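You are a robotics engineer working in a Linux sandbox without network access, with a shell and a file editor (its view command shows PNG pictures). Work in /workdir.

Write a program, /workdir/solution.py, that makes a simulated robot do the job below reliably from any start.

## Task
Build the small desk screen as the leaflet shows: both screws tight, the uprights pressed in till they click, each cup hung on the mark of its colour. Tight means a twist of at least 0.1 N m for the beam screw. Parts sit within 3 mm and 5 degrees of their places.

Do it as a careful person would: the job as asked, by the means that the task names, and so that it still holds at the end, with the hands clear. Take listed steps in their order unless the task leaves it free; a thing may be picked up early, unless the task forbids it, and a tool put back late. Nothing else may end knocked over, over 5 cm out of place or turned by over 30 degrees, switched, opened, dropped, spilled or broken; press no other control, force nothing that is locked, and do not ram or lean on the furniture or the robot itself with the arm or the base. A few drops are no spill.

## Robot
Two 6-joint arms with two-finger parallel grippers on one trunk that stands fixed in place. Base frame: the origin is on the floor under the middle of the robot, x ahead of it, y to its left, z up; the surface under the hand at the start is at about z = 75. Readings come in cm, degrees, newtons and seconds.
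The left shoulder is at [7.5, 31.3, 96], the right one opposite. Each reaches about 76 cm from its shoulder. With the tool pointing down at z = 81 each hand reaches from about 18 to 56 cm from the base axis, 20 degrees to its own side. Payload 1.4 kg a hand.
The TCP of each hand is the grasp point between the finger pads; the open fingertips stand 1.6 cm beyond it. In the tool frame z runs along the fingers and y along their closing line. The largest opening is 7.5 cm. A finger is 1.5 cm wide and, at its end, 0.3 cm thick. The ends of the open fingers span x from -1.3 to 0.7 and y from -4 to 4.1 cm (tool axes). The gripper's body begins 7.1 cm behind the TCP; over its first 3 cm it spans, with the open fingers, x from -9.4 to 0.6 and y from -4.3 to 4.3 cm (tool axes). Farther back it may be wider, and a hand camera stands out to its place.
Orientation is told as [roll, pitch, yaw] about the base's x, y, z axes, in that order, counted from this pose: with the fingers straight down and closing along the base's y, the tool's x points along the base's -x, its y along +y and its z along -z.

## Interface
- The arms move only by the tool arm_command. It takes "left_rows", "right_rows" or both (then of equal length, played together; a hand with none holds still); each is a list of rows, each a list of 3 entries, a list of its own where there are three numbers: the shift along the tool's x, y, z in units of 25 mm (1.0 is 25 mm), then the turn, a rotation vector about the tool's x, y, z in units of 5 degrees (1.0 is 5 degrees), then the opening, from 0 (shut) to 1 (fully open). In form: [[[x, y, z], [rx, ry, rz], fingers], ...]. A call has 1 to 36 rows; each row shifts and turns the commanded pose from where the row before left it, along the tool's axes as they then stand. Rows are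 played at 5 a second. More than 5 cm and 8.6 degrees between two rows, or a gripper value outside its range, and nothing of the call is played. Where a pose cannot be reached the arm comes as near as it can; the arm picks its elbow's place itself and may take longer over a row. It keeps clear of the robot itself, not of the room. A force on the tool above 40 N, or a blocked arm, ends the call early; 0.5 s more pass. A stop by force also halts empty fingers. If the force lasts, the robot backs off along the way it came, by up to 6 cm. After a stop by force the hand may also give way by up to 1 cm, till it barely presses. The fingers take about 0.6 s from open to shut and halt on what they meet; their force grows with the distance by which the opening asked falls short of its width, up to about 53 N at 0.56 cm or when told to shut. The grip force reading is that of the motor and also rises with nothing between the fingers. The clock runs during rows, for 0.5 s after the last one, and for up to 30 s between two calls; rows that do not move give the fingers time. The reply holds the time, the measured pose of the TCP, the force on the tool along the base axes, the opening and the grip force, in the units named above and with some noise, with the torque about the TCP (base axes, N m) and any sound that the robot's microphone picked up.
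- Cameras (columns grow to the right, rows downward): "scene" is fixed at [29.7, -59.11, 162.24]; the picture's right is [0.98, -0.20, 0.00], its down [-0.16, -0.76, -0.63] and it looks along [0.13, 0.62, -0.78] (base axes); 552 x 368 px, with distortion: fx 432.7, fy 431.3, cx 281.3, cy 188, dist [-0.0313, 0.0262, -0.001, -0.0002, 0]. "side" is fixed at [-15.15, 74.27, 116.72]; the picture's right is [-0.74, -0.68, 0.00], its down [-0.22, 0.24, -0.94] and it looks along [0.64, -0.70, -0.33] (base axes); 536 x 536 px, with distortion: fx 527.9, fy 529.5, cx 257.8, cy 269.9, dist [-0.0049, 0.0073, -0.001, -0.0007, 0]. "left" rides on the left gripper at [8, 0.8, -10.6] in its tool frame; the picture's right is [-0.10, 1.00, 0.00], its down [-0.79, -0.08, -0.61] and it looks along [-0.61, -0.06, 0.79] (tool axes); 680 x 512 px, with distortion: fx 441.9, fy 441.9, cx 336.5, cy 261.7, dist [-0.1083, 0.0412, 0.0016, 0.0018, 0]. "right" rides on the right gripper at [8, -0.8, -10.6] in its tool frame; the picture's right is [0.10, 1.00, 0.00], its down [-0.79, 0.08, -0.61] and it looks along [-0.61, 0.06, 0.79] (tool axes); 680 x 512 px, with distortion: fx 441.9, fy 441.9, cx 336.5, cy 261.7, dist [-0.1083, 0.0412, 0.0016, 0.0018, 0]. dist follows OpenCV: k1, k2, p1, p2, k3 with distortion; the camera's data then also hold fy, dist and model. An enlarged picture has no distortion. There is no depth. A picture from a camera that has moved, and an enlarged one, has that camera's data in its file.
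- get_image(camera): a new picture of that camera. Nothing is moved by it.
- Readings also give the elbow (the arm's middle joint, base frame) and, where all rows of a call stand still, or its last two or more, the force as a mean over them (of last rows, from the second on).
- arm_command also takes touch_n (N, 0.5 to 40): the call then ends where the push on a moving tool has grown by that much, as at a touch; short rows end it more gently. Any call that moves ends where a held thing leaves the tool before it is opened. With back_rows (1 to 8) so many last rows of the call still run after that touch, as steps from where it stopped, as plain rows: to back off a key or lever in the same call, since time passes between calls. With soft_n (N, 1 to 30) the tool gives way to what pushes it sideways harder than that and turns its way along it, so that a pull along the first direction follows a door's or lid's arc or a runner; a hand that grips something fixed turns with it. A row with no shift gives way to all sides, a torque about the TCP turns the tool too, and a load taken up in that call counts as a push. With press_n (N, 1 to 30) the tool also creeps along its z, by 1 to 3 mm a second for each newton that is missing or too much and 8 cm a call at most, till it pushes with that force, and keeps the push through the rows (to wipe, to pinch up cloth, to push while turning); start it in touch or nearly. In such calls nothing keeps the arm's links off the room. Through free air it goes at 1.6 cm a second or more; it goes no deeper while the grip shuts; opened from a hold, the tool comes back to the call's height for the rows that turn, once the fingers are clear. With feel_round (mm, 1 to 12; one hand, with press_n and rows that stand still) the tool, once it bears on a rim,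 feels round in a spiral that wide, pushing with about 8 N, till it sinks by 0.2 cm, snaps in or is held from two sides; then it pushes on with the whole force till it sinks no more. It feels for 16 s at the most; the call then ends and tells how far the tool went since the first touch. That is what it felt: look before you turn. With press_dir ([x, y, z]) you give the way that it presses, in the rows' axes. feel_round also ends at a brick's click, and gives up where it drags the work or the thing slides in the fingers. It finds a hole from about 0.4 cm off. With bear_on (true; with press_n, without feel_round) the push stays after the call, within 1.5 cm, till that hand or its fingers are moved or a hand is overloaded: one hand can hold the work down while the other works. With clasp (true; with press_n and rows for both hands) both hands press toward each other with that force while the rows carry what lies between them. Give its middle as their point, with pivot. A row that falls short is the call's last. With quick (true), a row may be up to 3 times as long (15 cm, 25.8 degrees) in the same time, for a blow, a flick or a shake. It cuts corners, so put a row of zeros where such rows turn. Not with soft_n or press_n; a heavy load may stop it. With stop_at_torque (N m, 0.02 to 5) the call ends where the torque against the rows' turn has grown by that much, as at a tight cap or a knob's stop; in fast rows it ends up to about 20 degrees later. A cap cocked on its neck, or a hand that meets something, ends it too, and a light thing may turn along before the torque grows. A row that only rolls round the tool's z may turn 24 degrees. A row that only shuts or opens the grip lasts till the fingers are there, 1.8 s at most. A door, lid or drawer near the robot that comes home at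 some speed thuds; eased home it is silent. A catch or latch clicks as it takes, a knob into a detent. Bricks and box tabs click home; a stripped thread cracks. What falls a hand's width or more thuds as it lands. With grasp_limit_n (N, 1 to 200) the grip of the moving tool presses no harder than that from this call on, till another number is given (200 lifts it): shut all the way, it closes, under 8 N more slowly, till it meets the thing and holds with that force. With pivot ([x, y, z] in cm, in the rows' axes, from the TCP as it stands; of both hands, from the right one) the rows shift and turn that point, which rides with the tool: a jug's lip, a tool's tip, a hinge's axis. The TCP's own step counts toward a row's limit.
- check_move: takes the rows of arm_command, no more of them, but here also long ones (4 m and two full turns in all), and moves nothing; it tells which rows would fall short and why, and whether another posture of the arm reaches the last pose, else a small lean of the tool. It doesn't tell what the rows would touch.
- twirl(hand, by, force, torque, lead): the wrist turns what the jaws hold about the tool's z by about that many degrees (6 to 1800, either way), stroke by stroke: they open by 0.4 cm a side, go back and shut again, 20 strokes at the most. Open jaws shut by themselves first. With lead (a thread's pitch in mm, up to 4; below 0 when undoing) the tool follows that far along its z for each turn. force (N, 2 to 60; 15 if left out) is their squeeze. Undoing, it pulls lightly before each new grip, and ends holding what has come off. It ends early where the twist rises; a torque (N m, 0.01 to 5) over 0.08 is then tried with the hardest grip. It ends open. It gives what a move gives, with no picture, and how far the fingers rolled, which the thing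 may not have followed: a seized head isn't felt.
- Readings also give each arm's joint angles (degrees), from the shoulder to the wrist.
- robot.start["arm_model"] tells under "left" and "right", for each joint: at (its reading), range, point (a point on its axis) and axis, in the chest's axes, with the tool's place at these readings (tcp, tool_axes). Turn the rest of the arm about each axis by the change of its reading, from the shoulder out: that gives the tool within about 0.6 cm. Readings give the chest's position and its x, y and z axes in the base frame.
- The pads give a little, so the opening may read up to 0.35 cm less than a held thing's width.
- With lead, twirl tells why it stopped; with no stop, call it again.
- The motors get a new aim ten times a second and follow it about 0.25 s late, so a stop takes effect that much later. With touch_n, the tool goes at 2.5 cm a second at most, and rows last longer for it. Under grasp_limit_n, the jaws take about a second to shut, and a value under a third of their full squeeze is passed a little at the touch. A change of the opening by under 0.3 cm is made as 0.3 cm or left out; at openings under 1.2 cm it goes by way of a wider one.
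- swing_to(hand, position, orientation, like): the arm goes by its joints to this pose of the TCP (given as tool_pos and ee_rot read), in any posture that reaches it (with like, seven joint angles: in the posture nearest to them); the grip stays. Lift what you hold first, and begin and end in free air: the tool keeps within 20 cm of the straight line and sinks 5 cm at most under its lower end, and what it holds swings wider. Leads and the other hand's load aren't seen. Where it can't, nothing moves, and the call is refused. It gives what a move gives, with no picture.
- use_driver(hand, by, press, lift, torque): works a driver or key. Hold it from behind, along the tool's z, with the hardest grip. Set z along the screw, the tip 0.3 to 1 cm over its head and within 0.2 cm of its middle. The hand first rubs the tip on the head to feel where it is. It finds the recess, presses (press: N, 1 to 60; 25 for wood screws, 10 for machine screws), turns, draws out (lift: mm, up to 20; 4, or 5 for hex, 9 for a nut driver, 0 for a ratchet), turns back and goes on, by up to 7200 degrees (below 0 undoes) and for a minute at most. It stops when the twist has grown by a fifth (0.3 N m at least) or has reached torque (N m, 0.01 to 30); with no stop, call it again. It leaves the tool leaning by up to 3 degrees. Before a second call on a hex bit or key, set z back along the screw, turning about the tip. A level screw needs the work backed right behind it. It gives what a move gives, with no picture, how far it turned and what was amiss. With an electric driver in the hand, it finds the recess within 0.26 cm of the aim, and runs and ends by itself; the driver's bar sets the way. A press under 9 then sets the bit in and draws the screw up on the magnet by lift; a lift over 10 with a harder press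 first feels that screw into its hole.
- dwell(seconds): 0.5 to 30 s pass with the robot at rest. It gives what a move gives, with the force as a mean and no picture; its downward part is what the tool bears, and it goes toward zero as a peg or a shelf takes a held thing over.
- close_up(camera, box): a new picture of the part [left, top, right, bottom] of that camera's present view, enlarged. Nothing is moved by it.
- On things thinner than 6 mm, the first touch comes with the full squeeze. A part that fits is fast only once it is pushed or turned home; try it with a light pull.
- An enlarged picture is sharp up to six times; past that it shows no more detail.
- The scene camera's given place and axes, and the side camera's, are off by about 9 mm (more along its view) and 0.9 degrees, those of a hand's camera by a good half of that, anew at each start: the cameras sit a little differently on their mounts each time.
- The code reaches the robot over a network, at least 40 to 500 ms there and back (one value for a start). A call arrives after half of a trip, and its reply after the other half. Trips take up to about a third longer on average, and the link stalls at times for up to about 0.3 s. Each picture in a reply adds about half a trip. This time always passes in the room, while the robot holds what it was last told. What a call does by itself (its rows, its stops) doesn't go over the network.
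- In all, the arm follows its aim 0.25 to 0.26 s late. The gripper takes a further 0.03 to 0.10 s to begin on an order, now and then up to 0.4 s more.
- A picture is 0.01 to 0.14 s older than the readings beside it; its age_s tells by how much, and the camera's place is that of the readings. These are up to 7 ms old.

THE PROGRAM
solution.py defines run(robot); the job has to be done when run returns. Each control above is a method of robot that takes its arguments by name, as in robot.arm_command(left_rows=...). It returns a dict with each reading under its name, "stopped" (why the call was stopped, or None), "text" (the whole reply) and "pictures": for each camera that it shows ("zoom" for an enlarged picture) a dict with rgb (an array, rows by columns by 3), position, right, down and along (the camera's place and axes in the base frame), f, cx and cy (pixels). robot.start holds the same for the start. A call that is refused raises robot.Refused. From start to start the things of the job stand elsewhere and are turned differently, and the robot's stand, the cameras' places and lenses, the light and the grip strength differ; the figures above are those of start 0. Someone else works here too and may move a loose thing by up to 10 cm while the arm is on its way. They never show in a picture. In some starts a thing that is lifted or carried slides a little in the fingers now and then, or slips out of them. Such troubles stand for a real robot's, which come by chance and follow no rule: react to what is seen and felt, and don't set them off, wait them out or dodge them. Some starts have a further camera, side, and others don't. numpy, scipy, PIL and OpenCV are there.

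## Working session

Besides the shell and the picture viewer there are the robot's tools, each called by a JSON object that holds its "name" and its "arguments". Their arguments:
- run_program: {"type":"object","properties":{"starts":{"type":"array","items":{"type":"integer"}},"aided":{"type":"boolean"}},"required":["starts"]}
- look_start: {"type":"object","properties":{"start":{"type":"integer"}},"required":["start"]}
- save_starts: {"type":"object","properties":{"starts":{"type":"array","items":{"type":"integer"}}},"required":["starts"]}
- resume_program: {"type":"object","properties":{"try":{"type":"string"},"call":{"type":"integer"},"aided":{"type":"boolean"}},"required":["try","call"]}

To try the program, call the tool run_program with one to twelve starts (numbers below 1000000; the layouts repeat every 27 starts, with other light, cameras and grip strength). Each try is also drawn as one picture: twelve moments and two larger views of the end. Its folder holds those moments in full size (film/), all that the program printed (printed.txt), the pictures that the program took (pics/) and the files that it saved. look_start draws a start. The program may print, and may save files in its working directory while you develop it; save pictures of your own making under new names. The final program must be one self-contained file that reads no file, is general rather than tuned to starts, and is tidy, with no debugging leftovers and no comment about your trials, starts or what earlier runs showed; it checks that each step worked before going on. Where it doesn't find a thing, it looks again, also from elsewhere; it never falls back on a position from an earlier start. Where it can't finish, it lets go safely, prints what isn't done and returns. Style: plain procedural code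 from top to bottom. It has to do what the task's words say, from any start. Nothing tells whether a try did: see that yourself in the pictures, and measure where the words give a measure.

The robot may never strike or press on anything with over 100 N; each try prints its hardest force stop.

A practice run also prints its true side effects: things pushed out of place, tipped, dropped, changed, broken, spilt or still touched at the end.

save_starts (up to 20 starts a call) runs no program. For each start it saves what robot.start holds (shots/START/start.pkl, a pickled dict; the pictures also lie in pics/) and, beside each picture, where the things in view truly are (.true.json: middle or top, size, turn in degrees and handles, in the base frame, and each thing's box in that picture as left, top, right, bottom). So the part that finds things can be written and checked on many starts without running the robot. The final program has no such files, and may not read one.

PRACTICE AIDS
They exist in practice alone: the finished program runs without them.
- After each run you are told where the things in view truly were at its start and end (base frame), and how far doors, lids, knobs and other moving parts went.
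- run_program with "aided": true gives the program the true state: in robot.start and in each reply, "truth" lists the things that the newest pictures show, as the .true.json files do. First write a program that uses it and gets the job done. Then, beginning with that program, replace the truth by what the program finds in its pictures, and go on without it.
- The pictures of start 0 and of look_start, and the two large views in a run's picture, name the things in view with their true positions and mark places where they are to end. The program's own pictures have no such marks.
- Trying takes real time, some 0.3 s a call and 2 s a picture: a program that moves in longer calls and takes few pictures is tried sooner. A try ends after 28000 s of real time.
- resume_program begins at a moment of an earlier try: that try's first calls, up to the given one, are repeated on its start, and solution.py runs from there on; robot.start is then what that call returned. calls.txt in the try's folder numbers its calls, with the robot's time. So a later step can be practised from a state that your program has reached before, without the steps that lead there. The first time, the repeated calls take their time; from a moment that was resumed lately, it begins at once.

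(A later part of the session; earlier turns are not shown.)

```bash
cd /workdir/dev; f=../runs/058_start1094/trace.txt; n=$(grep -n SLID $f | head -1 | cut -d: -f1); sed -n "$((n-30)),$((n+60))p" $f | cut -c1-230
```

```text
  travel left [14.11 2.09 106.16 64.43 -47.84 108.44] corners 2
  track left 29 miss [-0.06 -0.30 0.27 -0.21 0.52 -0.14]
   follow left brown slat 85 0.90 3.26 [-0.16 0.15 -0.05 0.47 0.08 -0.01] 
   follow left foot 565 0.92 9.68 [0.03 -0.14 -0.19 -0.52 0.04 0.08] 
  SHOW 1185 left 1 t 2148.60
  is there foot 0.92
  viewpoint left [28.40 29.21 77.96] 28 [30.79 31.05 99.54] -0.07 0.58
  travel left [22.53 22.73 110.06 59.36 -19.49 41.19] corners 2
  track left 14 miss [0.07 -0.15 0.14 -0.24 -0.22 0.20]
   follow left beige slat 182 0.92 0.39 [0.01 0.01 -0.00 0.02 0.02 0.07] 
  ends left brown slat 72 0.85 best -0.02 72 0.84 653.94 19.81
   follow left brown slat 72 0.85 2.51 [-0.02 -0.00 0.04 0.29 0.00 0.08] 
   follow left block 89 1.00 2.83 [0.08 0.02 0.04 0.05 -0.07 -0.07] 
   follow left teal slat 221 0.97 0.10 [0.01 -0.00 -0.00 0.15 -0.01 0.07] 
  SHOW 1188 left 1 t 2154.70
  is there teal slat 0.97
ROLL (foot teal slat)
  grasp left brown slat appeal 8.00 8.00 8.00 at [0.00 0.00 3.05] lean 0.00 1.20 elbow (133.03 129.86)
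  grasp right brown slat appeal 5.59 8.00 7.92 at [0.00 0.00 3.16] lean 35.00 1.20 elbow (98.35 95.98)
  travel left [-42.40 7.72 129.80 41.66 1.01 -38.50] corners 2
  track left 23 miss [-0.08 -0.33 0.11 -0.05 -0.11 0.33]
   follow left teal slat 133 0.94 0.59 [-0.00 0.02 0.00 0.19 -0.01 0.03] 
   follow left beige slat 99 0.94 1.03 [0.07 0.01 -0.00 -0.00 -0.03 0.10] 
   follow left foot 114 0.87 0.81 [0.02 0.03 0.03 0.04 -0.03 -0.00] 
   follow left brown slat 147 0.93 0.01 [-0.00 -0.00 0.00 -0.13 0.00 0.01] 
  SHOW 1191 left 1 t 2164.70
  is there brown slat 0.93
  track left 7 miss [-0.03 0.31 0.08 -0.01 -0.10 0.11]
   follow left teal slat 128 0.93 3.77 [0.03 0.10 0.03 0.22 -0.12 0.12] 
  ends left beige slat 58 0.86 best 8.53 6 1.00 578.10 0.04
  SLID left beige slat 8.53
   follow left beige slat 6 1.00 0.03 [-0.00 0.00 -0.00 0.01 -0.00 0.00] REJECT
   follow left foot 42 0.55 0.27 [-0.03 -0.02 -0.02 -0.03 0.01 0.03] REJECT
   follow left brown slat 131 0.88 0.32 [-0.01 -0.00 0.00 -0.18 0.01 0.18] 
  SHOW 1193 left 1 t 2168.10
  is there brown slat 0.88
  track left 5 miss [-0.10 0.10 -0.21 0.28 -0.05 0.06]
   settle left [0.03 0.00 0.18 -0.04 -0.11 -0.04]
    pulse left [0.00 0.41 0.00 -0.26 0.18 -0.00] got [-0.06 1.22 -0.00 -0.29 0.42 -0.02] thr [0.77 1.00 1.00 0.54 1.19 0.92]
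   settle left [-0.21 0.09 -0.28 -0.37 -1.00 -0.04]
    pulse left [0.00 -0.45 0.00 0.10 -0.41 0.17] got [0.09 -1.38 0.02 0.09 -0.80 0.11] thr [0.77 1.41 1.00 0.53 1.36 1.07]
   settle left [0.20 -0.04 0.18 -0.01 0.35 -0.03]
    pulse left [0.00 0.45 0.00 0.02 0.45 -0.20] got [0.01 1.07 0.01 0.10 0.61 -0.36] thr [0.77 0.87 1.00 0.50 1.02 0.75]
   settle left [-0.14 0.07 -0.16 -0.37 -0.73 -0.20]
    pulse left [0.00 -0.45 0.00 -0.13 -0.31 0.28] got [0.03 -1.49 -0.02 -0.11 -0.70 0.19] thr [0.77 1.28 1.00 0.59 1.19 1.18]
   settle left [0.29 -0.10 0.34 0.14 0.67 -0.20]
    pulse left [0.00 0.45 0.00 -0.03 0.45 0.04] got [-0.02 1.10 -0.00 -0.01 0.59 0.01] thr [0.77 0.75 1.00 0.61 0.86 1.22]
   settle left [-0.02 0.01 -0.02 -0.19 -0.33 -0.19]
  gripped brown slat 0.77 1.20 [-0.02 0.03 -0.06 0.08 0.19 0.19]
  track left 5 miss [-0.08 -0.04 -0.20 0.00 0.09 0.02] brown slat [0.00 -0.16 -0.11 0.11 0.11 -0.00]
  track left 6 miss [0.01 0.27 -0.34 -0.06 -0.02 -0.01] brown slat [0.00 -0.16 -0.12 0.11 0.11 -0.00]
   follow left brown slat 85 0.75 1.14 [0.00 0.06 -0.17 -0.87 0.04 -0.01] 
  SHOW 1204 left 1 t 2184.90
  in hand brown slat [-0.01 0.05 -0.07 -0.26 -0.17 0.02] 0.77
  travel left [-46.16 13.60 130.77 35.44 0.40 -38.06] corners 2
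  track left 4 miss [0.16 -0.05 -0.10 0.05 -0.12 -0.14] brown slat [0.00 -0.16 -0.11 0.12 0.10 -0.00]
   follow left brown slat 85 0.77 0.48 [-0.00 0.02 -0.14 -0.50 0.30 0.07] 
  SHOW 1207 left 1 t 2188.50
  track left 10 miss [-0.04 -0.44 -0.21 0.90 0.05 -0.01] brown slat [0.00 -0.16 -0.10 0.12 0.10 -0.00]
  track left 11 miss [0.23 0.04 0.01 -0.22 0.01 -0.09]
   follow left teal slat 140 0.94 2.00 [0.09 -0.02 -0.00 0.06 -0.04 -0.10] 
   follow left foot 118 0.86 2.59 [-0.07 -0.06 -0.05 -0.03 0.03 0.08] 
   follow left beige slat 6 0.48 0.00 [0.01 -0.00 0.00 -0.00 -0.00 -0.00] REJECT
   follow left brown slat 148 0.91 0.36 [-0.00 -0.17 -0.00 0.51 0.00 0.11] 
  SHOW 1212 left 1 t 2198.60
  is there brown slat 0.91
  grasp left brown slat appeal -139.20 -2.86 -50.10 at [-6.00 0.00 3.19] lean 30.00 1.20 elbow (75.47 40.38)
  grasp right brown slat appeal -1.85 2.74 8.00 at [-2.00 0.00 3.16] lean 35.00 1.20 elbow (104.89 75.64)
  travel left [35.00 0.00 105.00 65.00 0.00 0.00] corners 2
  track left 24 miss [0.09 -0.39 -0.01 0.28 0.28 -0.19]
  travel right [65.68 39.33 91.04 17.31 16.21 26.21] corners 2
  track right 30 miss [0.10 -0.31 -0.23 0.29 -0.31 -0.21]
  ends right teal slat 139 0.87 best -10.55 89 0.61 105.38 8.29
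   follow right teal slat 139 0.87 8.59 [0.01 -0.26 -0.14 -0.20 -0.01 0.08] 
  ends right beige slat 146 0.52 best -8.41 123 0.83 73.05 4.67
   follow right beige slat 146 0.52 1.40 [0.44 -0.00 -0.01 0.04 -0.04 -0.03] REJECT
   follow right brown slat 113 0.92 0.81 [-0.22 -0.06 0.03 -0.96 0.06 -0.10] 
  SHOW 1218 right 1 t 2217.50
  is there brown slat 0.92
  track right 5 miss [-0.06 -0.39 0.04 0.40 -0.50 -0.07]
  ends right teal slat 171 0.84 best -2.21 150 0.79 740.31 0.29
   follow right teal slat 171 0.84 0.81 [-0.08 -0.03 0.06 0.05 0.05 0.04] 
  ends right beige slat 115 0.60 best -8.42 105 0.71 73.30 4.70
   follow right beige slat 115 0.60 1.43 [0.41 -0.00 -0.03 0.04 -0.02 -0.02] REJECT
  ends right brown slat 140 0.88 best -10.34 150 0.71 25.45 0.43
   follow right brown slat 140 0.88 0.18 [-0.01 0.00 0.01 -0.24 0.03 0.11] 
  SHOW 1220 right 1 t 2221.70
  is there brown slat 0.88
  track right 4 miss [0.00 -0.24 -0.01 0.54 -0.35 -0.07]
   settle right [0.06 -0.03 0.28 -0.21 -0.37 -0.09]
    pulse right [0.00 0.42 0.00 -0.45 0.29 0.24] got [-0.01 0.37 -0.02 -0.50 0.20 0.30] thr [1.00 1.17 1.00 0.85 1.13 0.81]
```

```bash
cd /workdir/dev; f=../runs/058_start1092/trace.txt; n=$(grep -n "===== brown" $f | head -1 | cut -d: -f1); sed -n "$((n)),$((n+130))p" $f | cut -c1-230
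```

```text
===== brown slat
  grasp left brown slat appeal -137.18 -2.86 -49.09 at [-6.00 0.00 3.19] lean 30.00 1.20 elbow (75.01 38.63)
  grasp right brown slat appeal -131.35 -45.84 -32.24 at [6.00 0.00 3.13] lean 40.00 1.20 elbow (127.56 100.36)
  stopover brown slat [24.99 38.82 75.00] -91.53 appeal -35.00 8.00 -35.00 cost 0.46 1021
  grasp left brown slat appeal -137.18 -2.86 -49.09 at [-6.00 0.00 3.19] lean 30.00 1.20 elbow (75.01 38.63)
  grasp right brown slat appeal -131.35 -45.84 -32.24 at [6.00 0.00 3.13] lean 40.00 1.20 elbow (127.56 100.36)
PUT brown slat False ((brown slat [-0.77 0.55 0.00] 0.30 0))
  grasp left brown slat appeal -137.18 -2.86 -49.09 at [-6.00 0.00 3.19] lean 30.00 1.20 elbow (75.01 38.63)
  grasp right brown slat appeal -131.35 -45.84 -32.24 at [6.00 0.00 3.13] lean 40.00 1.20 elbow (127.56 100.36)
  stopover brown slat [23.68 45.26 75.00] -90.76 appeal -35.00 8.00 -35.00 cost 0.65 1025
  grasp left brown slat appeal -137.18 -2.86 -49.09 at [-6.00 0.00 3.19] lean 30.00 1.20 elbow (75.01 38.63)
  grasp right brown slat appeal -131.35 -45.84 -32.24 at [6.00 0.00 3.13] lean 40.00 1.20 elbow (127.56 100.36)
PUT brown slat False ((brown slat [-0.77 0.55 0.00] 0.30 0))
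  grasp left brown slat appeal -137.18 -2.86 -49.09 at [-6.00 0.00 3.19] lean 30.00 1.20 elbow (75.01 38.63)
  grasp right brown slat appeal -131.35 -45.84 -32.24 at [6.00 0.00 3.13] lean 40.00 1.20 elbow (127.56 100.36)
  stopover brown slat [24.86 38.63 75.00] -89.02 appeal -35.00 8.00 -35.00 cost 0.46 1015
  grasp left brown slat appeal -137.18 -2.86 -49.09 at [-6.00 0.00 3.19] lean 30.00 1.20 elbow (75.01 38.63)
  grasp right brown slat appeal -131.35 -45.84 -32.24 at [6.00 0.00 3.13] lean 40.00 1.20 elbow (127.56 100.36)
PUT brown slat False ((brown slat [-0.77 0.55 0.00] 0.30 0))
  grasp left brown slat appeal -137.18 -2.86 -49.09 at [-6.00 0.00 3.19] lean 30.00 1.20 elbow (75.01 38.63)
  grasp right brown slat appeal -131.35 -45.84 -32.24 at [6.00 0.00 3.13] lean 40.00 1.20 elbow (127.56 100.36)
  stopover brown slat [24.64 41.18 75.00] -89.01 appeal -35.00 8.00 -35.00 cost 0.52 1015
  grasp left brown slat appeal -137.18 -2.86 -49.09 at [-6.00 0.00 3.19] lean 30.00 1.20 elbow (75.01 38.63)
  grasp right brown slat appeal -131.35 -45.84 -32.24 at [6.00 0.00 3.13] lean 40.00 1.20 elbow (127.56 100.36)
PUT brown slat False ((brown slat [-0.77 0.55 0.00] 0.30 0))
  grasp left brown slat appeal -137.18 -2.86 -49.09 at [-6.00 0.00 3.19] lean 30.00 1.20 elbow (75.01 38.63)
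  grasp right brown slat appeal -131.35 -45.84 -32.24 at [6.00 0.00 3.13] lean 40.00 1.20 elbow (127.56 100.36)
  stopover brown slat [29.88 21.15 75.00] -75.94 appeal 2.82 7.33 2.82 cost 3.15 1001
  viewpoint left [42.22 5.32 75.60] 30 [40.38 23.29 112.78] 0.10 0.88
  way 8 1 3 0.00
  travel left [10.83 16.30 97.28 78.62 -44.59 91.18] corners 3
  track left 20 miss [-0.12 0.01 -0.11 -0.36 0.56 -0.08]
   follow left pen 159 0.84 2.32 [0.10 0.11 0.02 0.08 -0.07 -0.09] 
   follow left brown slat 115 0.98 0.49 [0.02 -0.01 -0.01 -0.01 -0.00 -0.04] 
   follow left foot 492 0.93 2.96 [0.03 -0.01 0.08 0.12 -0.07 -0.05] 
  SHOW 1115 left 1 t 2146.50
  is there foot 0.93
  viewpoint left [33.49 27.81 78.61] 21 [40.80 29.07 103.66] 0.07 0.62
  travel left [17.58 38.00 85.19 72.19 -40.06 55.52] corners 2
  track left 10 miss [-0.10 -0.50 0.21 -0.10 -0.14 0.47]
   follow left brown slat 129 0.92 3.67 [0.09 -0.12 0.02 -0.21 -0.08 -0.03] 
   follow left beige slat 61 1.00 0.38 [0.01 0.01 0.01 0.01 -0.01 -0.00] 
   follow left block 91 0.97 0.16 [0.01 -0.00 -0.01 -0.01 -0.01 0.01] 
   follow left teal slat 174 0.95 0.07 [-0.01 -0.00 0.00 0.12 0.02 -0.03] 
  SHOW 1118 left 1 t 2151.90
  is there teal slat 0.95
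ROLL (foot pen teal slat)
  grasp left brown slat appeal 7.33 8.00 8.00 at [0.00 0.00 3.15] lean 10.00 1.20 elbow (135.98 132.45)
  grasp right brown slat appeal -130.89 -45.61 -11.32 at [6.00 0.00 3.13] lean 40.00 1.20 elbow (85.85 83.60)
  travel left [-0.08 15.48 117.43 46.16 -12.08 -82.63] corners 2
  track left 25 miss [-0.03 -0.09 0.01 0.07 -0.01 0.52]
   follow left beige slat 115 1.00 0.23 [-0.01 0.03 0.01 0.06 -0.01 0.03] 
   follow left teal slat 118 0.94 0.68 [0.01 -0.01 -0.01 0.08 0.00 -0.01] 
   follow left block 89 1.00 0.55 [0.04 -0.00 -0.01 -0.00 -0.05 -0.01] 
   follow left brown slat 133 0.98 0.28 [0.02 0.00 0.01 -0.11 -0.04 0.01] 
  SHOW 1122 left 1 t 2163.20
  is there brown slat 0.98
  track left 7 miss [0.29 -0.11 0.03 0.53 -0.07 0.09]
  ends left beige slat 125 0.88 best -9.99 124 0.90 0.00 2.12
   follow left beige slat 125 0.88 2.16 [0.02 0.11 0.05 0.18 -0.01 -0.04] 
   follow left teal slat 132 0.91 0.17 [0.01 0.01 -0.00 0.08 -0.02 0.02] 
   follow left block 97 1.00 0.67 [0.05 0.00 -0.00 0.01 -0.05 -0.04] 
   follow left brown slat 149 0.94 0.08 [-0.00 -0.00 0.00 0.03 0.01 -0.09] 
  SHOW 1124 left 1 t 2166.90
  is there brown slat 0.94
  track left 5 miss [0.17 -0.04 0.10 0.36 -0.06 -0.07]
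   settle left [-0.10 0.14 0.18 -0.25 0.03 0.23]
    pulse left [0.00 0.29 0.00 -0.45 -0.45 -0.18] got [0.02 0.71 0.00 -0.40 -0.58 -0.10] thr [0.65 1.13 1.00 1.06 1.48 1.00]
   settle left [-0.05 0.19 -0.21 -0.60 0.42 0.26]
    pulse left [0.00 -0.45 0.00 -0.14 0.30 -0.06] got [0.05 -1.31 -0.02 0.00 0.30 -0.18] thr [0.65 1.57 1.00 1.22 0.85 0.87]
   settle left [0.09 -0.19 0.41 0.60 0.49 -0.15]
    pulse left [0.00 0.45 0.00 -0.11 -0.00 -0.00] got [0.04 1.19 0.01 0.01 0.06 0.00] thr [0.65 1.00 1.00 1.37 1.48 0.87]
   settle left [-0.06 0.13 -0.13 -0.45 0.31 0.04]
    pulse left [0.00 -0.35 0.00 -0.12 -0.25 0.00] got [0.02 -1.18 0.00 -0.39 -0.36 0.01] thr [0.65 1.45 1.00 1.14 1.35 0.87]
   settle left [0.13 -0.35 0.39 0.96 0.62 -0.22]
    pulse left [0.00 0.45 0.00 0.33 0.30 0.23] got [-0.08 1.00 -0.00 0.26 0.38 0.30] thr [0.65 0.87 1.00 1.03 0.75 0.91]
   settle left [-0.03 -0.01 -0.04 -0.07 0.34 0.08]
  gripped brown slat 0.77 1.20 [0.03 0.01 0.04 0.07 -0.34 -0.08]
  track left 5 miss [-0.00 0.42 -0.56 -0.02 0.02 0.08] brown slat [0.00 -0.21 -0.14 0.00 0.02 0.00]
  track left 6 miss [0.01 0.29 -0.35 -0.09 0.01 0.01] brown slat [0.00 -0.21 -0.15 -0.00 0.02 0.00]
   follow left brown slat 86 0.29 0.77 [-0.00 0.01 -0.16 -0.20 0.46 0.37] REJECT
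  SHOW 1135 left 1 t 2185.10
  in hand brown slat [0.01 -0.00 0.04 0.00 0.34 -0.01] 0.77
  way 8 0 5 5.69
  travel left [-22.02 10.58 133.66 29.66 -10.55 -52.51] corners 4
  track left 23 miss [0.05 0.11 -0.10 0.33 -0.15 -0.29] brown slat [0.00 -0.17 -0.14 0.01 0.01 0.01]
   follow left brown slat 88 0.23 0.74 [-0.01 0.01 -0.13 -0.17 0.67 0.41] REJECT
  SHOW 1138 left 1 t 2194.60
  track left 10 miss [-0.03 -0.41 -0.44 1.35 -0.04 -0.09] brown slat [0.00 -0.17 -0.12 0.01 0.01 0.01]
  track left 11 miss [0.04 -0.25 0.10 -0.37 0.06 -0.01]
   follow left teal slat 112 0.92 0.33 [-0.01 -0.00 -0.01 -0.09 -0.03 -0.03] 
   follow left pen 93 0.73 2.63 [0.03 0.07 0.02 0.09 -0.04 -0.10] 
  ends left beige slat 99 0.86 best -0.04 99 0.87 917.72 16.78
   follow left beige slat 99 0.86 0.24 [-0.02 -0.01 -0.01 -0.01 -0.00 0.04] 
  ends left brown slat 132 0.86 best -10.00 100 0.69 0.00 0.03
   follow left brown slat 132 0.86 0.02 [0.03 -0.01 0.00 0.03 -0.00 -0.22] 
  SHOW 1143 left 1 t 2205.20
  is there brown slat 0.86
  grasp left brown slat appeal -138.56 -18.55 -49.78 at [6.00 0.00 3.19] lean 30.00 1.20 elbow (74.94 38.58)
  grasp right brown slat appeal 0.58 3.12 6.64 at [0.00 0.00 3.20] lean 25.00 1.20 elbow (91.74 57.00)
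  travel left [35.00 0.00 105.00 65.00 0.00 0.00] corners 2
  track left 20 miss [-0.02 -0.33 0.30 -0.41 -0.11 -0.23]
  travel right [60.66 61.45 47.47 52.32 16.94 35.89] corners 2
  track right 33 miss [-0.09 -0.42 -0.18 -0.35 -0.06 0.02]
  ends right teal slat 102 0.85 best -10.00 94 0.97 0.00 1.73
   follow right teal slat 102 0.85 1.93 [-0.01 0.04 -0.02 0.04 -0.03 -0.12] 
   follow right pen 167 0.73 5.61 [-0.02 0.13 0.03 0.13 -0.03 -0.08] 
  ends right beige slat 138 0.83 best -10.06 126 0.64 157.26 0.69
   follow right beige slat 138 0.83 1.55 [0.02 0.01 -0.02 -0.05 0.03 -0.10] 
   follow right brown slat 117 0.99 0.08 [0.00 0.00 -0.00 -0.35 -0.01 0.06] 
  SHOW 1148 right 1 t 2223.80
  is there brown slat 0.99
  track right 6 miss [-0.01 -0.71 0.39 -0.11 -0.22 -0.15]
   follow right teal slat 147 0.92 0.39 [0.01 0.04 -0.02 -0.06 0.03 0.07] 
   follow right pen 134 0.90 2.03 [0.00 0.04 0.04 0.01 -0.00 -0.03] 
  ends right beige slat 110 0.77 best -10.48 117 0.57 179.70 0.83
   follow right beige slat 110 0.77 0.73 [-0.03 -0.01 0.01 -0.00 0.06 0.03] 
   follow right brown slat 132 0.92 0.10 [-0.00 -0.00 0.00 -0.01 0.04 0.05] 
  SHOW 1150 right 1 t 2228.30
  is there brown slat 0.92
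  track right 5 miss [-0.11 -0.78 0.07 0.01 -0.04 -0.18]
   settle right [0.41 0.14 0.68 -0.39 0.44 -0.07]
    pulse right [0.00 0.45 0.00 -0.22 0.42 0.26] got [-0.13 0.82 -1.42 0.56 0.40 0.24] thr [0.85 1.20 1.00 0.83 0.91 0.82]
   settle right [0.61 0.25 0.59 -0.33 0.71 0.02]
    pulse right [0.00 0.45 0.00 0.33 0.05 0.05] got [-0.06 -0.03 0.08 0.19 -0.00 0.07] thr [0.85 1.28 1.00 1.36 0.96 0.79]
   settle right [0.53 0.19 0.59 -0.20 0.54 0.03]
    pulse right [0.00 0.45 0.00 0.14 0.05 0.04] got [-0.04 0.06 -0.05 0.03 0.08 0.21] thr [0.85 1.36 1.00 1.51 0.93 0.62]
   settle right [0.52 0.18 0.57 -0.10 0.55 0.22]
    pulse right [0.00 0.45 0.00 0.12 -0.00 -0.22] got [-0.03 0.06 0.06 0.16 0.02 -0.29] thr [0.85 1.45 1.00 1.45 0.85 0.55]
   settle right [0.43 0.11 0.53 0.05 0.39 0.06]
    pulse right [0.00 0.45 0.00 -0.12 -0.25 0.22] got [0.03 0.22 -0.06 -0.14 -0.30 0.28] thr [0.85 1.53 1.00 0.79 0.79 0.56]
```

```bash
cd /workdir/dev; cat handle.py; ls ../runs/058_start1092/*.pkl; grep -n -E "stopover|PUT" ../runs/058_start1092/trace.txt | cut -c1-140
```

```text
from grasp import *
# ---------------------------------------------------------------- taking and setting down

GENTLE = {"slat": 30, "cup": 25}
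PINCH_ROOM = np.array([0.2, 0.12, 0.12, 2, 2, 2])


def neighbours(name):
    """The things on the table nearest to this one, which steady the camera's pose in a picture of it."""
    others = [other for other in riders_of(None) if other != name]
    return sorted(others, key=lambda other: np.linalg.norm((where(name) - where(other))[:3, 3]))[:3]


def go_home(robot, hand):
    home = HOME + [35 * SIDE[hand], 0, 0, 0, 0, 0]
    return joint_distance(ARM[hand]["read"], home) < 3 or travel(robot, hand, home)


def tool_for(name, place):
    """The pose of the tool at which the part that it holds is at this place in the room."""
    return place @ inverse(PLACE[name])


def small_spot(name):
    return [(where(name)[:3, 3], 2.5)] if name in SCREWS else []


def is_there(robot, hand, name):
    """Look whether a thing is still where it was, and learn its place more exactly."""
    view = take_view(robot, hand)
    views = [view] + take_close_views(robot, hand, view, small_spot(name))
    for other in neighbours(name):
        follow(hand, views, other, 0.65, other == CARRIER[name])
    loosen(name, [0.05, 0.05, 0.02, 2 if name in SLATS else 0.2, 0.1, 0.3])
    share = follow(hand, views, name, 0.63 if name in CUPS else 0.55, True)
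    show(hand, views)  #dbg
    trace("  is there", name, share)  #dbg
    return share > 0


def draw_back(robot, hand):
    glide(robot, hand, way_out(hand, where(hand), ARM[hand]["width"], surroundings(hand)), 0.6)


def inspect(robot, name):
    """Look at a thing from up to two good viewpoints; tells whether it is there."""
    points = apply(where(name), 1.15 * outer_points(name))
    for across in (None, RANDOM.normal(size=3)):
        hand = nearer_hand(points.mean(0))
        goal = viewpoint(hand, points[RANDOM.integers(len(points), size=24)], (20, 55), 50, across=across, skip=[name])
        if goal is not None and travel(robot, hand, goal) and is_there(robot, hand, name):
            return True
    return False


def relocate(robot, name):
    """Make sure where a thing is that was not seen in its place; tells whether it is known again."""
    if CARRIER[name] in HANDS:
        return still_held(robot, CARRIER[name], name)
    for thing in (CARRIER[name], name):
        if thing and not inspect(robot, thing):
            return find_again(robot, thing)
    return True


def call_the_roll(robot, names):
    """Make sure that these things are still in their places, and search for those that aren't."""
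    BORNE_OUT.clear()
    for name in names:
        if name in PLACE and BORNE_OUT.get(name, 0) < 0.65:
            relocate(robot, name)
    trace("ROLL", names)  #dbg


def things_near(name, place, distance):
    """The other things on the table that would be nearer than this to a part at this place."""
    points = apply(place, outer_points(name))
    return [other for other in riders_of(None)
            if other != name and thing_distance(points, where(other), SHAPES[other]["solids"]).min() < distance]


def reach_for(robot, name, grasp):
    """Bring the open fingers round a thing; tells whether that went as planned."""
    hand, tool, opening = grasp["hand"], grasp["tool"], opening_for(grasp["width"])
    if CARRIER[name] != OTHER[hand]:
        go_home(robot, OTHER[hand])
    before = where(name)
    above = gap(before @ tool, way_out(hand, before @ tool, opening, surroundings(hand)))
    ARM[hand]["grip"] = opening
    if not travel_to(robot, hand, before @ tool @ nudge(above)):
        return False
    for part in (1, 0.3):
        if part < 1 or np.linalg.norm(gap(where(hand), where(name) @ tool @ nudge(above))[:3]) > 1.5:
            glide(robot, hand, where(name) @ tool @ nudge(above * part))
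        if not is_there(robot, hand, name):
            glide(robot, hand, where(name) @ tool @ nudge(above))
            relocate(robot, name)
            return False
    glide(robot, hand, shift(z=0.15) @ where(name) @ tool, 0.5)
    settle(robot, hand, where(name) @ tool, np.eye(4), PINCH_ROOM * (0.4 if name in SCREWS else 1))
    return True


def let_go(robot, hand, name, carrier):
    """Open the fingers and draw the hand away."""
    relax(robot, hand)
    if CARRIER[name] == hand:
        attach(name, carrier)
    set_grip(robot, hand, opening_for(ARM[hand]["held"]), grasp_limit_n=200)
    draw_back(robot, hand)


def grip(robot, name, grasp):
    """Shut the fingers on a thing; tells whether they stopped at its width."""
    hand = grasp["hand"]
    set_grip(robot, hand, 0, grasp_limit_n=GENTLE.get(kind_of(name), 200))
    play(robot, hand, [ARM[hand]["aim"]] * 3)
    ARM[hand].update(held=grasp["width"], dropped=False)
    trace("  gripped", name, ARM[hand]["width"], grasp["width"], gap(where(name) @ grasp["tool"], where(hand)))  #dbg
    return abs(ARM[hand]["width"] - grasp["width"] + 0.15) < 0.5


def still_held(robot, hand, name):
    """Check that a part is in the hand yet, and search for it if it has slipped out."""
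    if not ARM[hand]["dropped"] and ARM[hand]["width"] > ARM[hand]["held"] - 0.7:
        return True
    trace("DROPPED", name, ARM[hand]["width"], where(name)[:3, 3], truth_list())  #dbg
    checkpoint("dropped_" + name)  #dbg
    take_aim(robot, hand)
    find_again(robot, name)
    return False


def take(robot, name, grasp, lift=4):
    """Pick a part up, or take it from the other hand; tells whether it is in the hand."""
    hand, giver = grasp["hand"], CARRIER[name]
    ARM[hand]["missed"].append(where(name) @ grasp["tool"])
    if not reach_for(robot, name, grasp):
        return False
    if not grip(robot, name, grasp):
        let_go(robot, hand, name, None)
        relocate(robot, name)
        return False
    ARM[hand]["missed"].pop()
    attach(name, hand)
    loosen(name, [0.12, 0.12, 0.08, 3 if name in SLATS else 1.5, 1.5, 1.5])
    if name in SLATS:
        suppose(name, hand, inverse(grasp["tool"]), [9, 0.1, 9, 0.7, 90, 0.5])
    if giver in HANDS:
        let_go(robot, giver, name, hand)
        go_home(robot, giver)
    else:
        glide(robot, hand, shift(z=1.5) @ where(hand), 0.4)
        glide(robot, hand, shift(z=lift - 1.5) @ where(hand), 0.6)
    if not still_held(robot, hand, name):
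        return False
    look(robot, hand, [name], small_spot(name))
    trace("  in hand", name, gap(inverse(grasp["tool"]), PLACE[name]), ARM[hand]["width"])  #dbg
    return True


def carry(robot, hand, name, place):
    """Carry the part in the hand through free air to this place; tells whether it got there."""
    for _ in range(3):
        arrived = travel_to(robot, hand, tool_for(name, place))
        if not still_held(robot, hand, name):
            return False
        loosen_grip(name, 0.12, 1)
        if arrived:
            return True
    return False


def set_down(robot, hand, name, place):
    """Carry a part to a place on the table and leave it there."""
    if not carry(robot, hand, name, shift(z=3) @ place):
        return False
    look(robot, hand, [name])
    glide(robot, hand, tool_for(name, shift(z=-0.3) @ place), 0.4)
    let_go(robot, hand, name, None)
    loosen(name, [0.3, 0.3, 0.3, 2, 2, 2])
    suppose(name, None, place, np.where(np.tile(abs(place[2, :3]) > 0.9, 2), [0.01] * 3 + [90] * 3, [9] * 3 + [0.02] * 3))
    return is_there(robot, hand, name) or relocate(robot, name)


def put_aside(robot, hand):
    """Put down whatever the hand still holds, at the nearest free place that it reaches, and the right way up if it rests so."""
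    name = held_by(hand)
    if not name:
        return
    standing = [shift(z=TABLE - SHAPES[name]["edges"][:, 2].min())]
    for ways in (lying_ways(name), standing)[::1 if name in SCREWS + UPRIGHTS else -1]:
        poses, cost = (column[:1500] for column in free_places(name, ways, surroundings(None, [name, "table"])))
        ease = tool_ease(hand, poses @ inverse(PLACE[name]), ARM[hand]["held"], surroundings(hand), ROUGH)
        for choice in np.argsort(cost - 2 * np.minimum(ease, 6))[:3]:
            if ease[choice] > 0:
                set_down(robot, hand, name, poses[choice])
            if not held_by(hand):
                return


def pass_over(robot, name, place, needs):
    """Lift a fallen part with one hand and take it from there with the other; gives that hand's grasp if it worked."""
    plans = [plan for plan in (choose_meeting(hand, name, place, needs) for hand in HANDS) if plan]
    if not plans:
        return None
    giving, taking = max(plans, key=lambda plan: plan[0]["appeal"])
    if take(robot, name, giving) and carry(robot, giving["hand"], name, giving["goal"]):
        look(robot, giving["hand"], [name])
        for _ in range(2):
            if CARRIER.get(name) == giving["hand"] and take(robot, name, taking):
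                return taking
    put_aside(robot, giving["hand"])
    return None


def pick_up(robot, name, place, needs, lift=4):
    """Take a part in a way that suits the place that it is to go to; gives the grasp if it worked."""
    grasp = best_grasp(name, place @ likenesses(name), needs)
    if grasp["appeal"] < HOPELESS:
        return pass_over(robot, name, place, needs) if has_fallen(name) else None
    return grasp if take(robot, name, grasp, lift) else None


def move_part(robot, name, place):
    """Bring a part to another place on the table, unless something has been moved there; tells whether it is there."""
    call_the_roll(robot, things_near(name, place, 10))
    if things_near(name, place, 0.8):
        return False
    grasp = pick_up(robot, name, place, ROUGH)
    moved = bool(grasp) and set_down(robot, grasp["hand"], name, grasp["goal"])
    for hand in HANDS:
        put_aside(robot, hand)
    return moved
../runs/058_start1092/cp_done_beam.pkl
../runs/058_start1092/cp_done_beige slat.pkl
../runs/058_start1092/cp_done_brown slat.pkl
../runs/058_start1092/cp_done_clip.pkl
../runs/058_start1092/cp_done_note.pkl
../runs/058_start1092/cp_done_pen.pkl
../runs/058_start1092/cp_done_rail.pkl
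../runs/058_start1092/cp_done_screw 1.pkl
../runs/058_start1092/cp_done_screw 2.pkl
../runs/058_start1092/cp_done_spacer 1.pkl
../runs/058_start1092/cp_done_spacer 2.pkl
../runs/058_start1092/cp_done_teal slat.pkl
../runs/058_start1092/cp_done_upright 1.pkl
../runs/058_start1092/cp_done_upright 2.pkl
../runs/058_start1092/cp_entered_beam.pkl
../runs/058_start1092/cp_entered_beige slat.pkl
../runs/058_start1092/cp_entered_brown slat.pkl
../runs/058_start1092/cp_entered_clip.pkl
../runs/058_start1092/cp_entered_note.pkl
../runs/058_start1092/cp_entered_pen.pkl
../runs/058_start1092/cp_entered_rail.pkl
../runs/058_start1092/cp_entered_screw 1.pkl
../runs/058_start1092/cp_entered_screw 2.pkl
../runs/058_start1092/cp_entered_spacer 1.pkl
../runs/058_start1092/cp_entered_spacer 2.pkl
../runs/058_start1092/cp_entered_teal slat.pkl
../runs/058_start1092/cp_entered_upright 1.pkl
../runs/058_start1092/cp_entered_upright 2.pkl
../runs/058_start1092/cp_haul.pkl
../runs/058_start1092/cp_in_screw 1.pkl
../runs/058_start1092/cp_in_screw 2.pkl
../runs/058_start1092/cp_parked_beam.pkl
../runs/058_start1092/cp_parked_pen.pkl
../runs/058_start1092/cp_parked_rail.pkl
../runs/058_start1092/cp_survey.pkl
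../runs/058_start1092/log.pkl
183:  stopover rail [38.38 -37.24 75.00] 143.19 appeal 6.09 8.00 6.09 cost 0.95 348
243:  stopover beam [42.92 54.07 75.00] -11.03 appeal 6.33 6.33 8.00 cost 2.21 154
315:  stopover pen [25.27 12.44 75.00] 155.68 appeal 5.50 5.50 7.00 cost 1.22 2500
593:  stopover spacer 1 [54.08 18.74 75.00] 117.75 appeal 2.53 2.53 8.00 cost 2.68 2500
710:PUT spacer 1 True ((spacer 1 [-0.49 0.58 -0.01] -0.00 0))
820:PUT spacer 2 True ((spacer 2 [-0.40 0.55 0.01] -0.00 0))
942:PUT beam True ((beam [-0.45 0.54 0.00] -0.03 0))
1248:PUT screw 1 True ((screw 1 [-0.46 0.70 -0.05] -0.00 0))
1607:PUT screw 2 True ((screw 2 [-0.35 0.54 -0.04] 0.00 0))
1742:PUT upright 1 True ((upright 1 [-0.52 0.67 -0.03] 0.05 0))
1941:PUT upright 2 True ((upright 2 [-0.29 0.46 0.06] 0.64 0))
1946:  stopover brown slat [24.99 38.82 75.00] -91.53 appeal -35.00 8.00 -35.00 cost 0.46 1021
1949:PUT brown slat False ((brown slat [-0.77 0.55 0.00] 0.30 0))
1952:  stopover brown slat [23.68 45.26 75.00] -90.76 appeal -35.00 8.00 -35.00 cost 0.65 1025
1955:PUT brown slat False ((brown slat [-0.77 0.55 0.00] 0.30 0))
1958:  stopover brown slat [24.86 38.63 75.00] -89.02 appeal -35.00 8.00 -35.00 cost 0.46 1015
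1961:PUT brown slat False ((brown slat [-0.77 0.55 0.00] 0.30 0))
1964:  stopover brown slat [24.64 41.18 75.00] -89.01 appeal -35.00 8.00 -35.00 cost 0.52 1015
1967:PUT brown slat False ((brown slat [-0.77 0.55 0.00] 0.30 0))
1970:  stopover brown slat [29.88 21.15 75.00] -75.94 appeal 2.82 7.33 2.82 cost 3.15 1001
2201:PUT brown slat True ((brown slat [-0.18 0.72 -0.02] 0.73 0))
2206:  stopover beige slat [34.04 7.98 75.00] 43.83 appeal 5.25 8.00 5.25 cost 3.67 1041
2436:PUT beige slat True ((beige slat [-0.41 0.76 0.04] 0.35 1))
2441:  stopover teal slat [35.86 10.03 75.00] -133.71 appeal 6.00 7.33 6.00 cost 3.62 1075
2668:PUT teal slat True ((teal slat [-0.34 0.70 0.01] 0.80 0))
2802:PUT rail True ((rail [-0.42 0.56 0.00] 0.46 0))
2924:PUT pen True ((pen [-0.54 0.60 -0.03] 0.41 1))
3049:PUT clip True ((clip [-0.48 0.54 -0.07] 0.25 3))
3176:PUT note True ((note [-0.40 0.46 -0.03] 0.50 1))
```

```bash
cd /workdir/dev; cat grasp.py; cat t74.py; cat map.py
```

```text
from survey import *
# ---------------------------------------------------------------- choosing how to hold a part

WORKABLE, COMFORTABLE, HOPELESS = 1.0, 4.0, -15.0
ROUGH, FINE_BEND = (4, 0), 60
PARKING = np.array([[20.5, -50], [66, 64]])
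MEETING = np.array([[26, -25, 84], [56, 25, 112]])


def grasp_pose(point, heading, lean):
    """The tool at a point of a part, closing across the heading and leaning so that the fingers point along it."""
    return shift(*point) @ spin(Z, heading) @ spin(Y, -lean) @ pose(DOWN)


def tip_depth(lean):
    """How far the lowest corner of the fingers lies below the TCP."""
    return 1.65 * np.cos(np.radians(lean)) + 0.72 * abs(np.sin(np.radians(lean)))


def has_fallen(name):
    return tilt_of(where(name)) > 20


def body_of(name):
    """Two opposite corners of the plain block by which a part can be pinched."""
    if name in CUPS:
        half, length, top = CUPS[name]
        return (-half, -length, 0), (half, length - HOOK, top - 0.4)
    return ((-1.39, -1.05, 0), (1.39, 1.05, 14)) if name in UPRIGHTS else SHAPES[name]["solids"][0][:2]


def rescue_grasps(name):
    """Ways to pinch a fallen part from above, across each of its level sides that fits between the fingers."""
    turns = [spin(X, 90), spin(X, -90), spin(X, 180), spin(Y, 90), spin(Y, -90)]
    level = max(turns, key=lambda T: T[2, :3] @ where(name)[2, :3])
    corners, ways = apply(level, body_of(name)), []
    size = np.ptp(corners, axis=0)
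    for heading, lean, along in product(range(0, 360, 90), range(-50, 51, 10), (-1, -0.5, 0, 0.5, 1)):
        length, width, _ = abs(turn(Z, heading) @ size)
        height = max(tip_depth(lean) + 0.25, size[2] / 2 + 0.3) - size[2] / 2
        point = corners.mean(0) + turn(Z, heading) @ (along * min(length / 4, 7), 0, height)
        if width < 6:
            ways.append((inverse(level) @ grasp_pose(point, heading, lean), round(width, 2), 2 + abs(lean) / 30 + abs(along)))
    return ways


def grasps_of(name):
    """Ways to hold a part, each as the tool's pose on it, the width between the fingers and how much it is disliked."""
    kind, ways = kind_of(name), rescue_grasps(name) if has_fallen(name) else []
    if kind == "foot":
        for heading, lean in product(range(0, 360, 10), range(0, 51, 5)):
            ways.append((grasp_pose((STUD, 0, tip_depth(lean) + 1.3), heading, lean) @ shift(0.3), 1.2, lean / 20))
    if kind == "spacer":
        for heading, lean, back in product(range(0, 360, 10), range(0, 56, 5), (0, 0.6)):
            point = turn(Z, heading) @ (-back - 0.8 * np.sin(np.radians(lean)), 0, tip_depth(lean) + 0.4 + lean / 60)
            ways.append((grasp_pose(point, heading, lean), 5.2, lean / 12 + 4 * back))
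    if kind == "screw":
        for heading, lean in product(range(0, 360, 10), (0, 8, 16)):
            point = turn(Z, heading) @ (-1.5 * np.sin(np.radians(lean)), 0, 1.65 * np.cos(np.radians(lean)) - 0.1)
            ways.append((grasp_pose(point, heading, lean), 1.1, lean / 3))
    if kind == "upright":
        for heading, lean, height in product((0, 180), range(-20, 61, 10), (7, 8.5, 10, 12)):
            ways.append((grasp_pose((0, 0, height), heading, lean), 2.05, abs(lean) / 20 + height / 5))
    if kind in ("beam", "rail", "slat"):
        width, spare, far = {"beam": (4.0, 0.35, 2), "rail": (2.2, 0.25, 6), "slat": (1.2, 1.4, 6)}[kind]
        for heading, lean, along in product((0, 180), range(-30, 41, 5), range(-far, far + 1, 2)):
            ways.append((grasp_pose((along, 0, tip_depth(lean) + spare), heading, lean), width, abs(lean) / 15 + 3 * abs(along) / far))
    if kind == "cup":
        half, length, top = CUPS[name]
        for heading, lean, depth in product((0, 180), range(-50, 51, 10), (0.3, 1.3)):
            ways.append((grasp_pose((0, -HOOK / 2, top - 0.4 - depth), heading + 90, lean), 2 * half, abs(lean) / 20))
            ways.append((grasp_pose((0, 0.14 - length, top - 0.4 - depth), heading, lean), 0.28, 1 + abs(lean) / 20))
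    return np.array([way[0] for way in ways]), np.array([way[1] for way in ways]), np.array([way[2] for way in ways])


def likenesses(name, step=10):
    """The turns of a part that leave it looking the same; a round one is turned by steps."""
    return np.array([spin(Z, angle) for angle in range(0, 360, SHAPES[name]["period"] or step)])


def opening_for(width):
    return min(OPEN, width + 1.4 + width / 12)


def joint_ease(hand, tools, needs):
    """The joint readings at each of many tool poses, and how good the room of the joints is there and higher up.

    The needs are that rise and the bend of the elbow; a straighter arm follows small orders badly.
    """
    rise, bend = needs
    (reads, room), (raised, raised_room) = reading_for(hand, tools), reading_for(hand, shift(z=rise) @ tools)
    room = np.minimum(room, raised_room + 2)
    most = np.clip(8 - (bend - np.minimum(reads, raised)[..., 2]) / 3, 1.5, 8)
    return reads, np.minimum(room / 2 - 4 * np.maximum(5 - room, 0), most)


def tool_ease(hand, tools, widths, groups, needs):
    """How easy each of many tool poses is, for the joints and for the distance from things."""
    reads, ease = joint_ease(hand, tools, needs)
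    widths = np.broadcast_to(widths, ease.shape)
    for width in np.unique(widths[ease > -8]):
        these = (ease > -8) & (widths == width)
        ease[these] += 20 * np.minimum(clearance(hand, reads[these], opening_for(width), groups, others=[]) - 0.05, 0)
    return ease


def appeal(ease, dislike):
    return ease - dislike - np.maximum(COMFORTABLE - ease, 0) - 30 * (ease < WORKABLE)


def choose_grasp(hand, name, goals, needs, skip=()):
    """The best way for a hand to take a part that is to end at one of the goals."""
    tools, widths, dislike = grasps_of(name)
    for missed in ARM[hand]["missed"]:
        apart = inverse(missed) @ where(name) @ tools
        dislike = dislike + 4 * ((np.linalg.norm(apart[:, :3, 3], axis=1) < 3) & (np.trace(apart, 0, 1, 2) > 3.9))
    first = tool_ease(hand, where(name) @ tools, widths, surroundings(hand, skip), ROUGH)
    good = np.argsort(-appeal(first, dislike))[:max(12, 600 // len(goals))]
    second = tool_ease(hand, goals[:, None] @ tools[good], widths[good], surroundings(hand, [name, *skip]), needs)
    appeals = appeal(np.minimum(first[good], second), dislike[good])
    goal, way = np.unravel_index(np.argmax(appeals + 0.2 * (first[good] + second)), appeals.shape)
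    trace("  grasp", hand, name, "appeal", appeals[goal, way], first[good[way]], second[goal, way], "at", tools[good[way]][:3, 3], "lean", tilt_of(tools[good[way]] @ pose(DOWN)), widths[good[way]], "elbow", [reading_for(hand, shift(z=up) @ goals[goal] @ tools[good[way]])[0][2] for up in (0, needs[0])])  #dbg
    return {"hand": hand, "tool": tools[good[way]], "width": widths[good[way]], "goal": goals[goal], "appeal": appeals[goal, way]}


def best_grasp(name, goals, needs):
    return max((choose_grasp(hand, name, goals, needs) for hand in HANDS), key=lambda grasp: grasp["appeal"])


def free_places(name, ways, groups, swept=None, count=40000):
    """Places on the table where a part may be put down, clear of things and of the swept spheres, and how much each is disliked."""
    cells = np.stack(np.meshgrid(*(np.arange(low, high) for low, high in PARKING.T), TABLE + np.array([1, 5]), indexing="ij"), -1)
    space = np.min([thing_distance(cells, *group) for group in groups], 0)
    if swept:
        space = np.minimum(space, sphere_distance(cells, swept[0][::3], swept[1][::3]) - 1)
    space = np.pad(space.min(2), 1)
    here, points = where(name), outer_points(name)
    places = np.c_[RANDOM.uniform(*PARKING, (count, 2)), RANDOM.normal(size=count) * RANDOM.choice([15, 120], count)]
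    poses = flat_poses(places + [0, 0, yaw_of(here)]) @ np.array(ways)[RANDOM.integers(len(ways), size=count)]
    points = points[RANDOM.permutation(len(points))[:60]] @ poses[:, :2, :3].swapaxes(1, 2) + poses[:, None, :2, 3]
    index = np.clip(points - PARKING[0] + 1.5, 0, np.array(space.shape) - 1).astype(int)
    nearest = space[index[..., 0], index[..., 1]].min(1)
    cost = np.hypot(*(places[:, :2] - here[:2, 3]).T) / 30 + np.maximum(5 - nearest, 0) + np.maximum(23 - points[..., 0].min(1), 0) / 2
    free = np.flatnonzero(nearest > 2)
    return poses[free], cost[free]


def handy_grasps(hand, name, place, groups, needs, turns):
    """Some good grasps of a part at this place, the more varied if it has fallen, and the same for each of its turns.

    They are given as tool poses, widths, dislikes and ease.
    """
    tools, widths, dislike = grasps_of(name)
    ease = tool_ease(hand, place @ tools, widths, groups, needs)
    good, count = np.flatnonzero(ease > WORKABLE), 40 if has_fallen(name) else 10
    good = good[np.argsort(RANDOM.normal(size=len(good)) * count / 20 - appeal(ease, dislike)[good])[:count]]
    return np.reshape(turns[:, None] @ tools[good], (-1, 4, 4)), *(np.tile(column[good], len(turns)) for column in (widths, dislike, ease))


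def leg_appeal(poses, ways, groups=None):
    """For each of these poses of a part, the appeal of the best of the grasps of each hand, among these things if given."""
    appeals = [np.full(len(poses), -35.0)]
    for hand, (tools, widths, dislike, ease) in ways.items():
        if len(tools):
            tools = poses[:, None] @ tools
            too_flat = tools[..., 2, 2] > -0.55
            here = tool_ease(hand, tools, widths, groups, ROUGH) if groups else joint_ease(hand, tools, ROUGH)[1] - 30 * too_flat
            appeals.append(appeal(np.minimum(here, ease), dislike).max(1))
    return np.max(appeals, 0)


def choose_stopover(name, ways, seat, needs, swept=None, ahead=()):
    """A place on the table to which a part can be brought now, and from which it can later go to its seat, and its appeal.

    By that time the groups of solids ahead stand on the table, too.
    """
    now, later = surroundings(None, [name]), surroundings(None, [name]) + list(ahead)
    poses, cost = (column[:2500] for column in free_places(name, ways, surroundings(None, [name, "table"]) + list(ahead), swept))
    if not len(poses):
        return None, -99
    turns = likenesses(name, 90)
    fetching = {hand: handy_grasps(hand, name, where(name), surroundings(hand), ROUGH, turns) for hand in HANDS}
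    seating = {hand: handy_grasps(hand, name, seat, surroundings(hand, list(PLACE) if ahead else [name]), needs, turns) for hand in HANDS}
    best = np.argsort(cost + RANDOM.uniform(0, 5, len(cost)) - leg_appeal(poses, fetching) - leg_appeal(poses, seating))[:100]
    first, second = leg_appeal(poses[best], fetching, now), leg_appeal(poses[best], seating, later)
    choice = np.argmax(first + second - cost[best])
    trace("  stopover", name, poses[best[choice]][:3, 3], yaw_of(poses[best[choice]]), "appeal", min(first[choice], second[choice]), first[choice], second[choice], "cost", cost[best[choice]], len(poses))  #dbg
    return poses[best[choice]], min(first[choice], second[choice])


def fitting_pairs(first, second):
    """The pairs of grasps, one from each of two lists, that leave room for both hands."""
    hands = [[[column[:HAND_SPHERES] for column in body_spheres([tool] * 7, opening_for(width))] for tool, width in zip(*ways[:2])]
             for ways in (first, second)]
    points, radii = (np.array(column) for column in zip(*hands[1]))
    return np.argwhere([(sphere_distance(points, *spheres) - radii).min(1) > 1.2 for spheres in hands[0]])


def meeting_clearance(name, meeting, grasps):
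    """How near the arms come to things and to each other while both have their fingers round a part at this pose."""
    nearest, bodies = [], []
    for hand, tool, width in ((grasp["hand"], grasp["tool"], opening_for(grasp["width"])) for grasp in grasps):
        read, load = reading_for(hand, meeting @ tool)[0], apply(inverse(tool), outer_points(name))
        nearest.append(clearance(hand, read[None], width, surroundings(hand, [name]), load, [])[0] - 2.5)
        bodies.append(body_spheres(arm_frames(hand, read), width))
    return min(*nearest, (sphere_distance(bodies[0][0], *bodies[1]) - bodies[0][1]).min() - 1)


def choose_meeting(giver, name, seat, needs, count=60000):
    """How a hand can lift a fallen part and pass it to the other, which takes it as the seat demands.

    Gives the two grasps, the first with the part's pose in the air as its goal, or None.
    """
    taker, turns = OTHER[giver], likenesses(name, 90)
    giving = handy_grasps(giver, name, where(name), surroundings(giver), ROUGH, turns[:1])
    taking = handy_grasps(taker, name, seat, surroundings(taker, [name]) + [(seat, SHAPES[name]["solids"])], needs, turns)
    pairs = fitting_pairs(giving, taking) if len(giving[0]) and len(taking[0]) else []
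    if not len(pairs):
        return None
    reads = np.c_[SIDE[giver] * RANDOM.uniform(-70, 0, count), RANDOM.uniform(LOWEST + 12, HIGHEST - 12, (count, 6))[:, 1:]]
    tools = link_frames(giver, reads)[6]
    tools = tools[((tools[:, :3, 3] > MEETING[0]) & (tools[:, :3, 3] < MEETING[1])).all(1)].repeat(5, 0)
    first, second = pairs[RANDOM.integers(len(pairs), size=len(tools))].T
    poses = tools @ np.linalg.inv(giving[0][first])
    ease = [joint_ease(giver, tools, ROUGH)[1], joint_ease(taker, poses @ taking[0][second], ROUGH)[1], giving[3][first], taking[3][second]]
    appeals = appeal(np.min(ease, 0), (giving[2][first] + taking[2][second]) / 2)
    trace("  meetings", len(pairs), (appeals > HOPELESS).sum(), (appeals > 0).sum())  #dbg
    best = np.argsort(poses[:, 2, 3] / 10 + RANDOM.normal(size=len(poses)) - appeals)[:2000]
    load = outer_points(name)[::3] @ poses[best, :3, :3].swapaxes(1, 2) + poses[best, None, :3, 3]
    clear = np.min([thing_distance(load, *group).min(1) for group in surroundings(None, [name])], 0) > 3
    for k in best[clear & (appeals[best] > HOPELESS)][:250]:
        goal = seat @ inverse(turns[second[k] * len(turns) // len(taking[0])])
        grasps = [{"hand": giver, "tool": giving[0][first[k]], "width": giving[1][first[k]], "goal": poses[k], "appeal": appeals[k]},
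                  {"hand": taker, "tool": taking[0][second[k]], "width": taking[1][second[k]], "goal": goal}]
        if meeting_clearance(name, poses[k], grasps) > 0.1:
            trace("  meeting", giver, name, poses[k][:3, 3], appeals[k], [(grasp["tool"][:3, 3], grasp["width"]) for grasp in grasps])  #dbg
            return grasps
    return None


def way_out(hand, tool, width, groups):
    """A pose some way up and back from this one that is clear of things, with a clear line and a view between the two."""
    ends = [shift(z=up) @ tool @ shift(z=-back) for up, back in product((0, 2, 4, 6, 8, 11), repeat=2) if 3 < up + back < 15]
    ways = [straight_way(hand, tool, end, 8) for end in ends]
    clear = clearance(hand, np.vstack([reads for reads, _ in ways]), width, groups).reshape(len(ends), 8)
    room = np.array([room.min() for _, room in ways])
    length = np.array([pose_distance(tool, end) for end in ends])
    merit = 8 * np.minimum(clear.min(1), 0.3) + 1.5 * np.minimum(clear[:, -1], 2.2) + np.minimum(room, 6) / 2 + np.minimum(room - 1, 0) * 3
    sight = np.array([apply(inverse(end @ ARM[hand]["mount"]), tool[:3, 3]) for end in ends])
    framed = (abs(sight[:, :2]) < sight[:, 2:] * [0.6, 0.45]).all(1)
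    return ends[np.argmax(merit + 2.5 * framed - length / 10)]
from offl import *
import haul,os,sys
cv2.setNumThreads(1)
runs={}
for d in sorted(glob.glob('/workdir/runs/04[0-4]_*')+glob.glob('/workdir/runs/054_*')):
    if os.path.exists(d+'/cp_haul.pkl'): runs.setdefault(int(d.split('start')[1])%27,[]).append(d)
if __name__=='__main__':
    for k in sorted(runs):
        o=[]
        for d in runs[k]:
            restore(d+'/cp_survey.pkl'); a={n:where(n) for n in IN_THE_WAY}
            restore(d+'/cp_haul.pkl'); F=where('foot')
            o.append('(%.1f %.1f %.0f %s)'%(*F[:2,3],yaw_of(F),''.join(n[0] for n in IN_THE_WAY if n in PLACE and np.linalg.norm((a[n]-where(n))[:2,3])>2)))
        print(k,*o)
from lay import *
def evalfoot(x,y,yaw):
    setup(13); F=flat_pose(x,y,yaw); believe('foot',None,F,np.zeros(6)); out=[]
    believe('beam',None,flat_pose(42,-34,-88),np.zeros(6)); believe('rail',None,flat_pose(31,-34,-90),np.zeros(6)); believe('pen',None,flat_pose(53,-44,-90),np.zeros(6))
    for n,S in SEATS.items():
        hand='right' if n in('beam','rail') or n in CUPS else 'left'
        rise=3
        if n in SLATS: S=shift(z=15); rise=6.5
        if n in SPACERS: rise=5.5
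        if n in CUPS:
            tools,w,dis=grasps_of(n); s=''
            for h in HANDS:
                m=tool_merit(h,F@S@tools,w,surroundings(h,[n]),3); s+=f' {h[0]}:'+'/'.join(f'{m[(w>1)==k].max():.0f}' for k in(1,0))
            out.append(n+s)
        else:
            m,G,w,goal=choose_grasp(hand,n,F@S@likenesses(n),rise); out.append(f'{n[:2]}{m:.0f}({tilt_of(G@pose(DOWN)):.0f})')
        believe(n,'foot',SEATS[n],np.zeros(6))
    print(x,y,yaw,*out)
for yaw in(-165,-150,-135,-120):
    for x,y in((36,0),(39,3),(39,-3),(42,0),(42,5),(45,2)):
        evalfoot(x,y,yaw)
```

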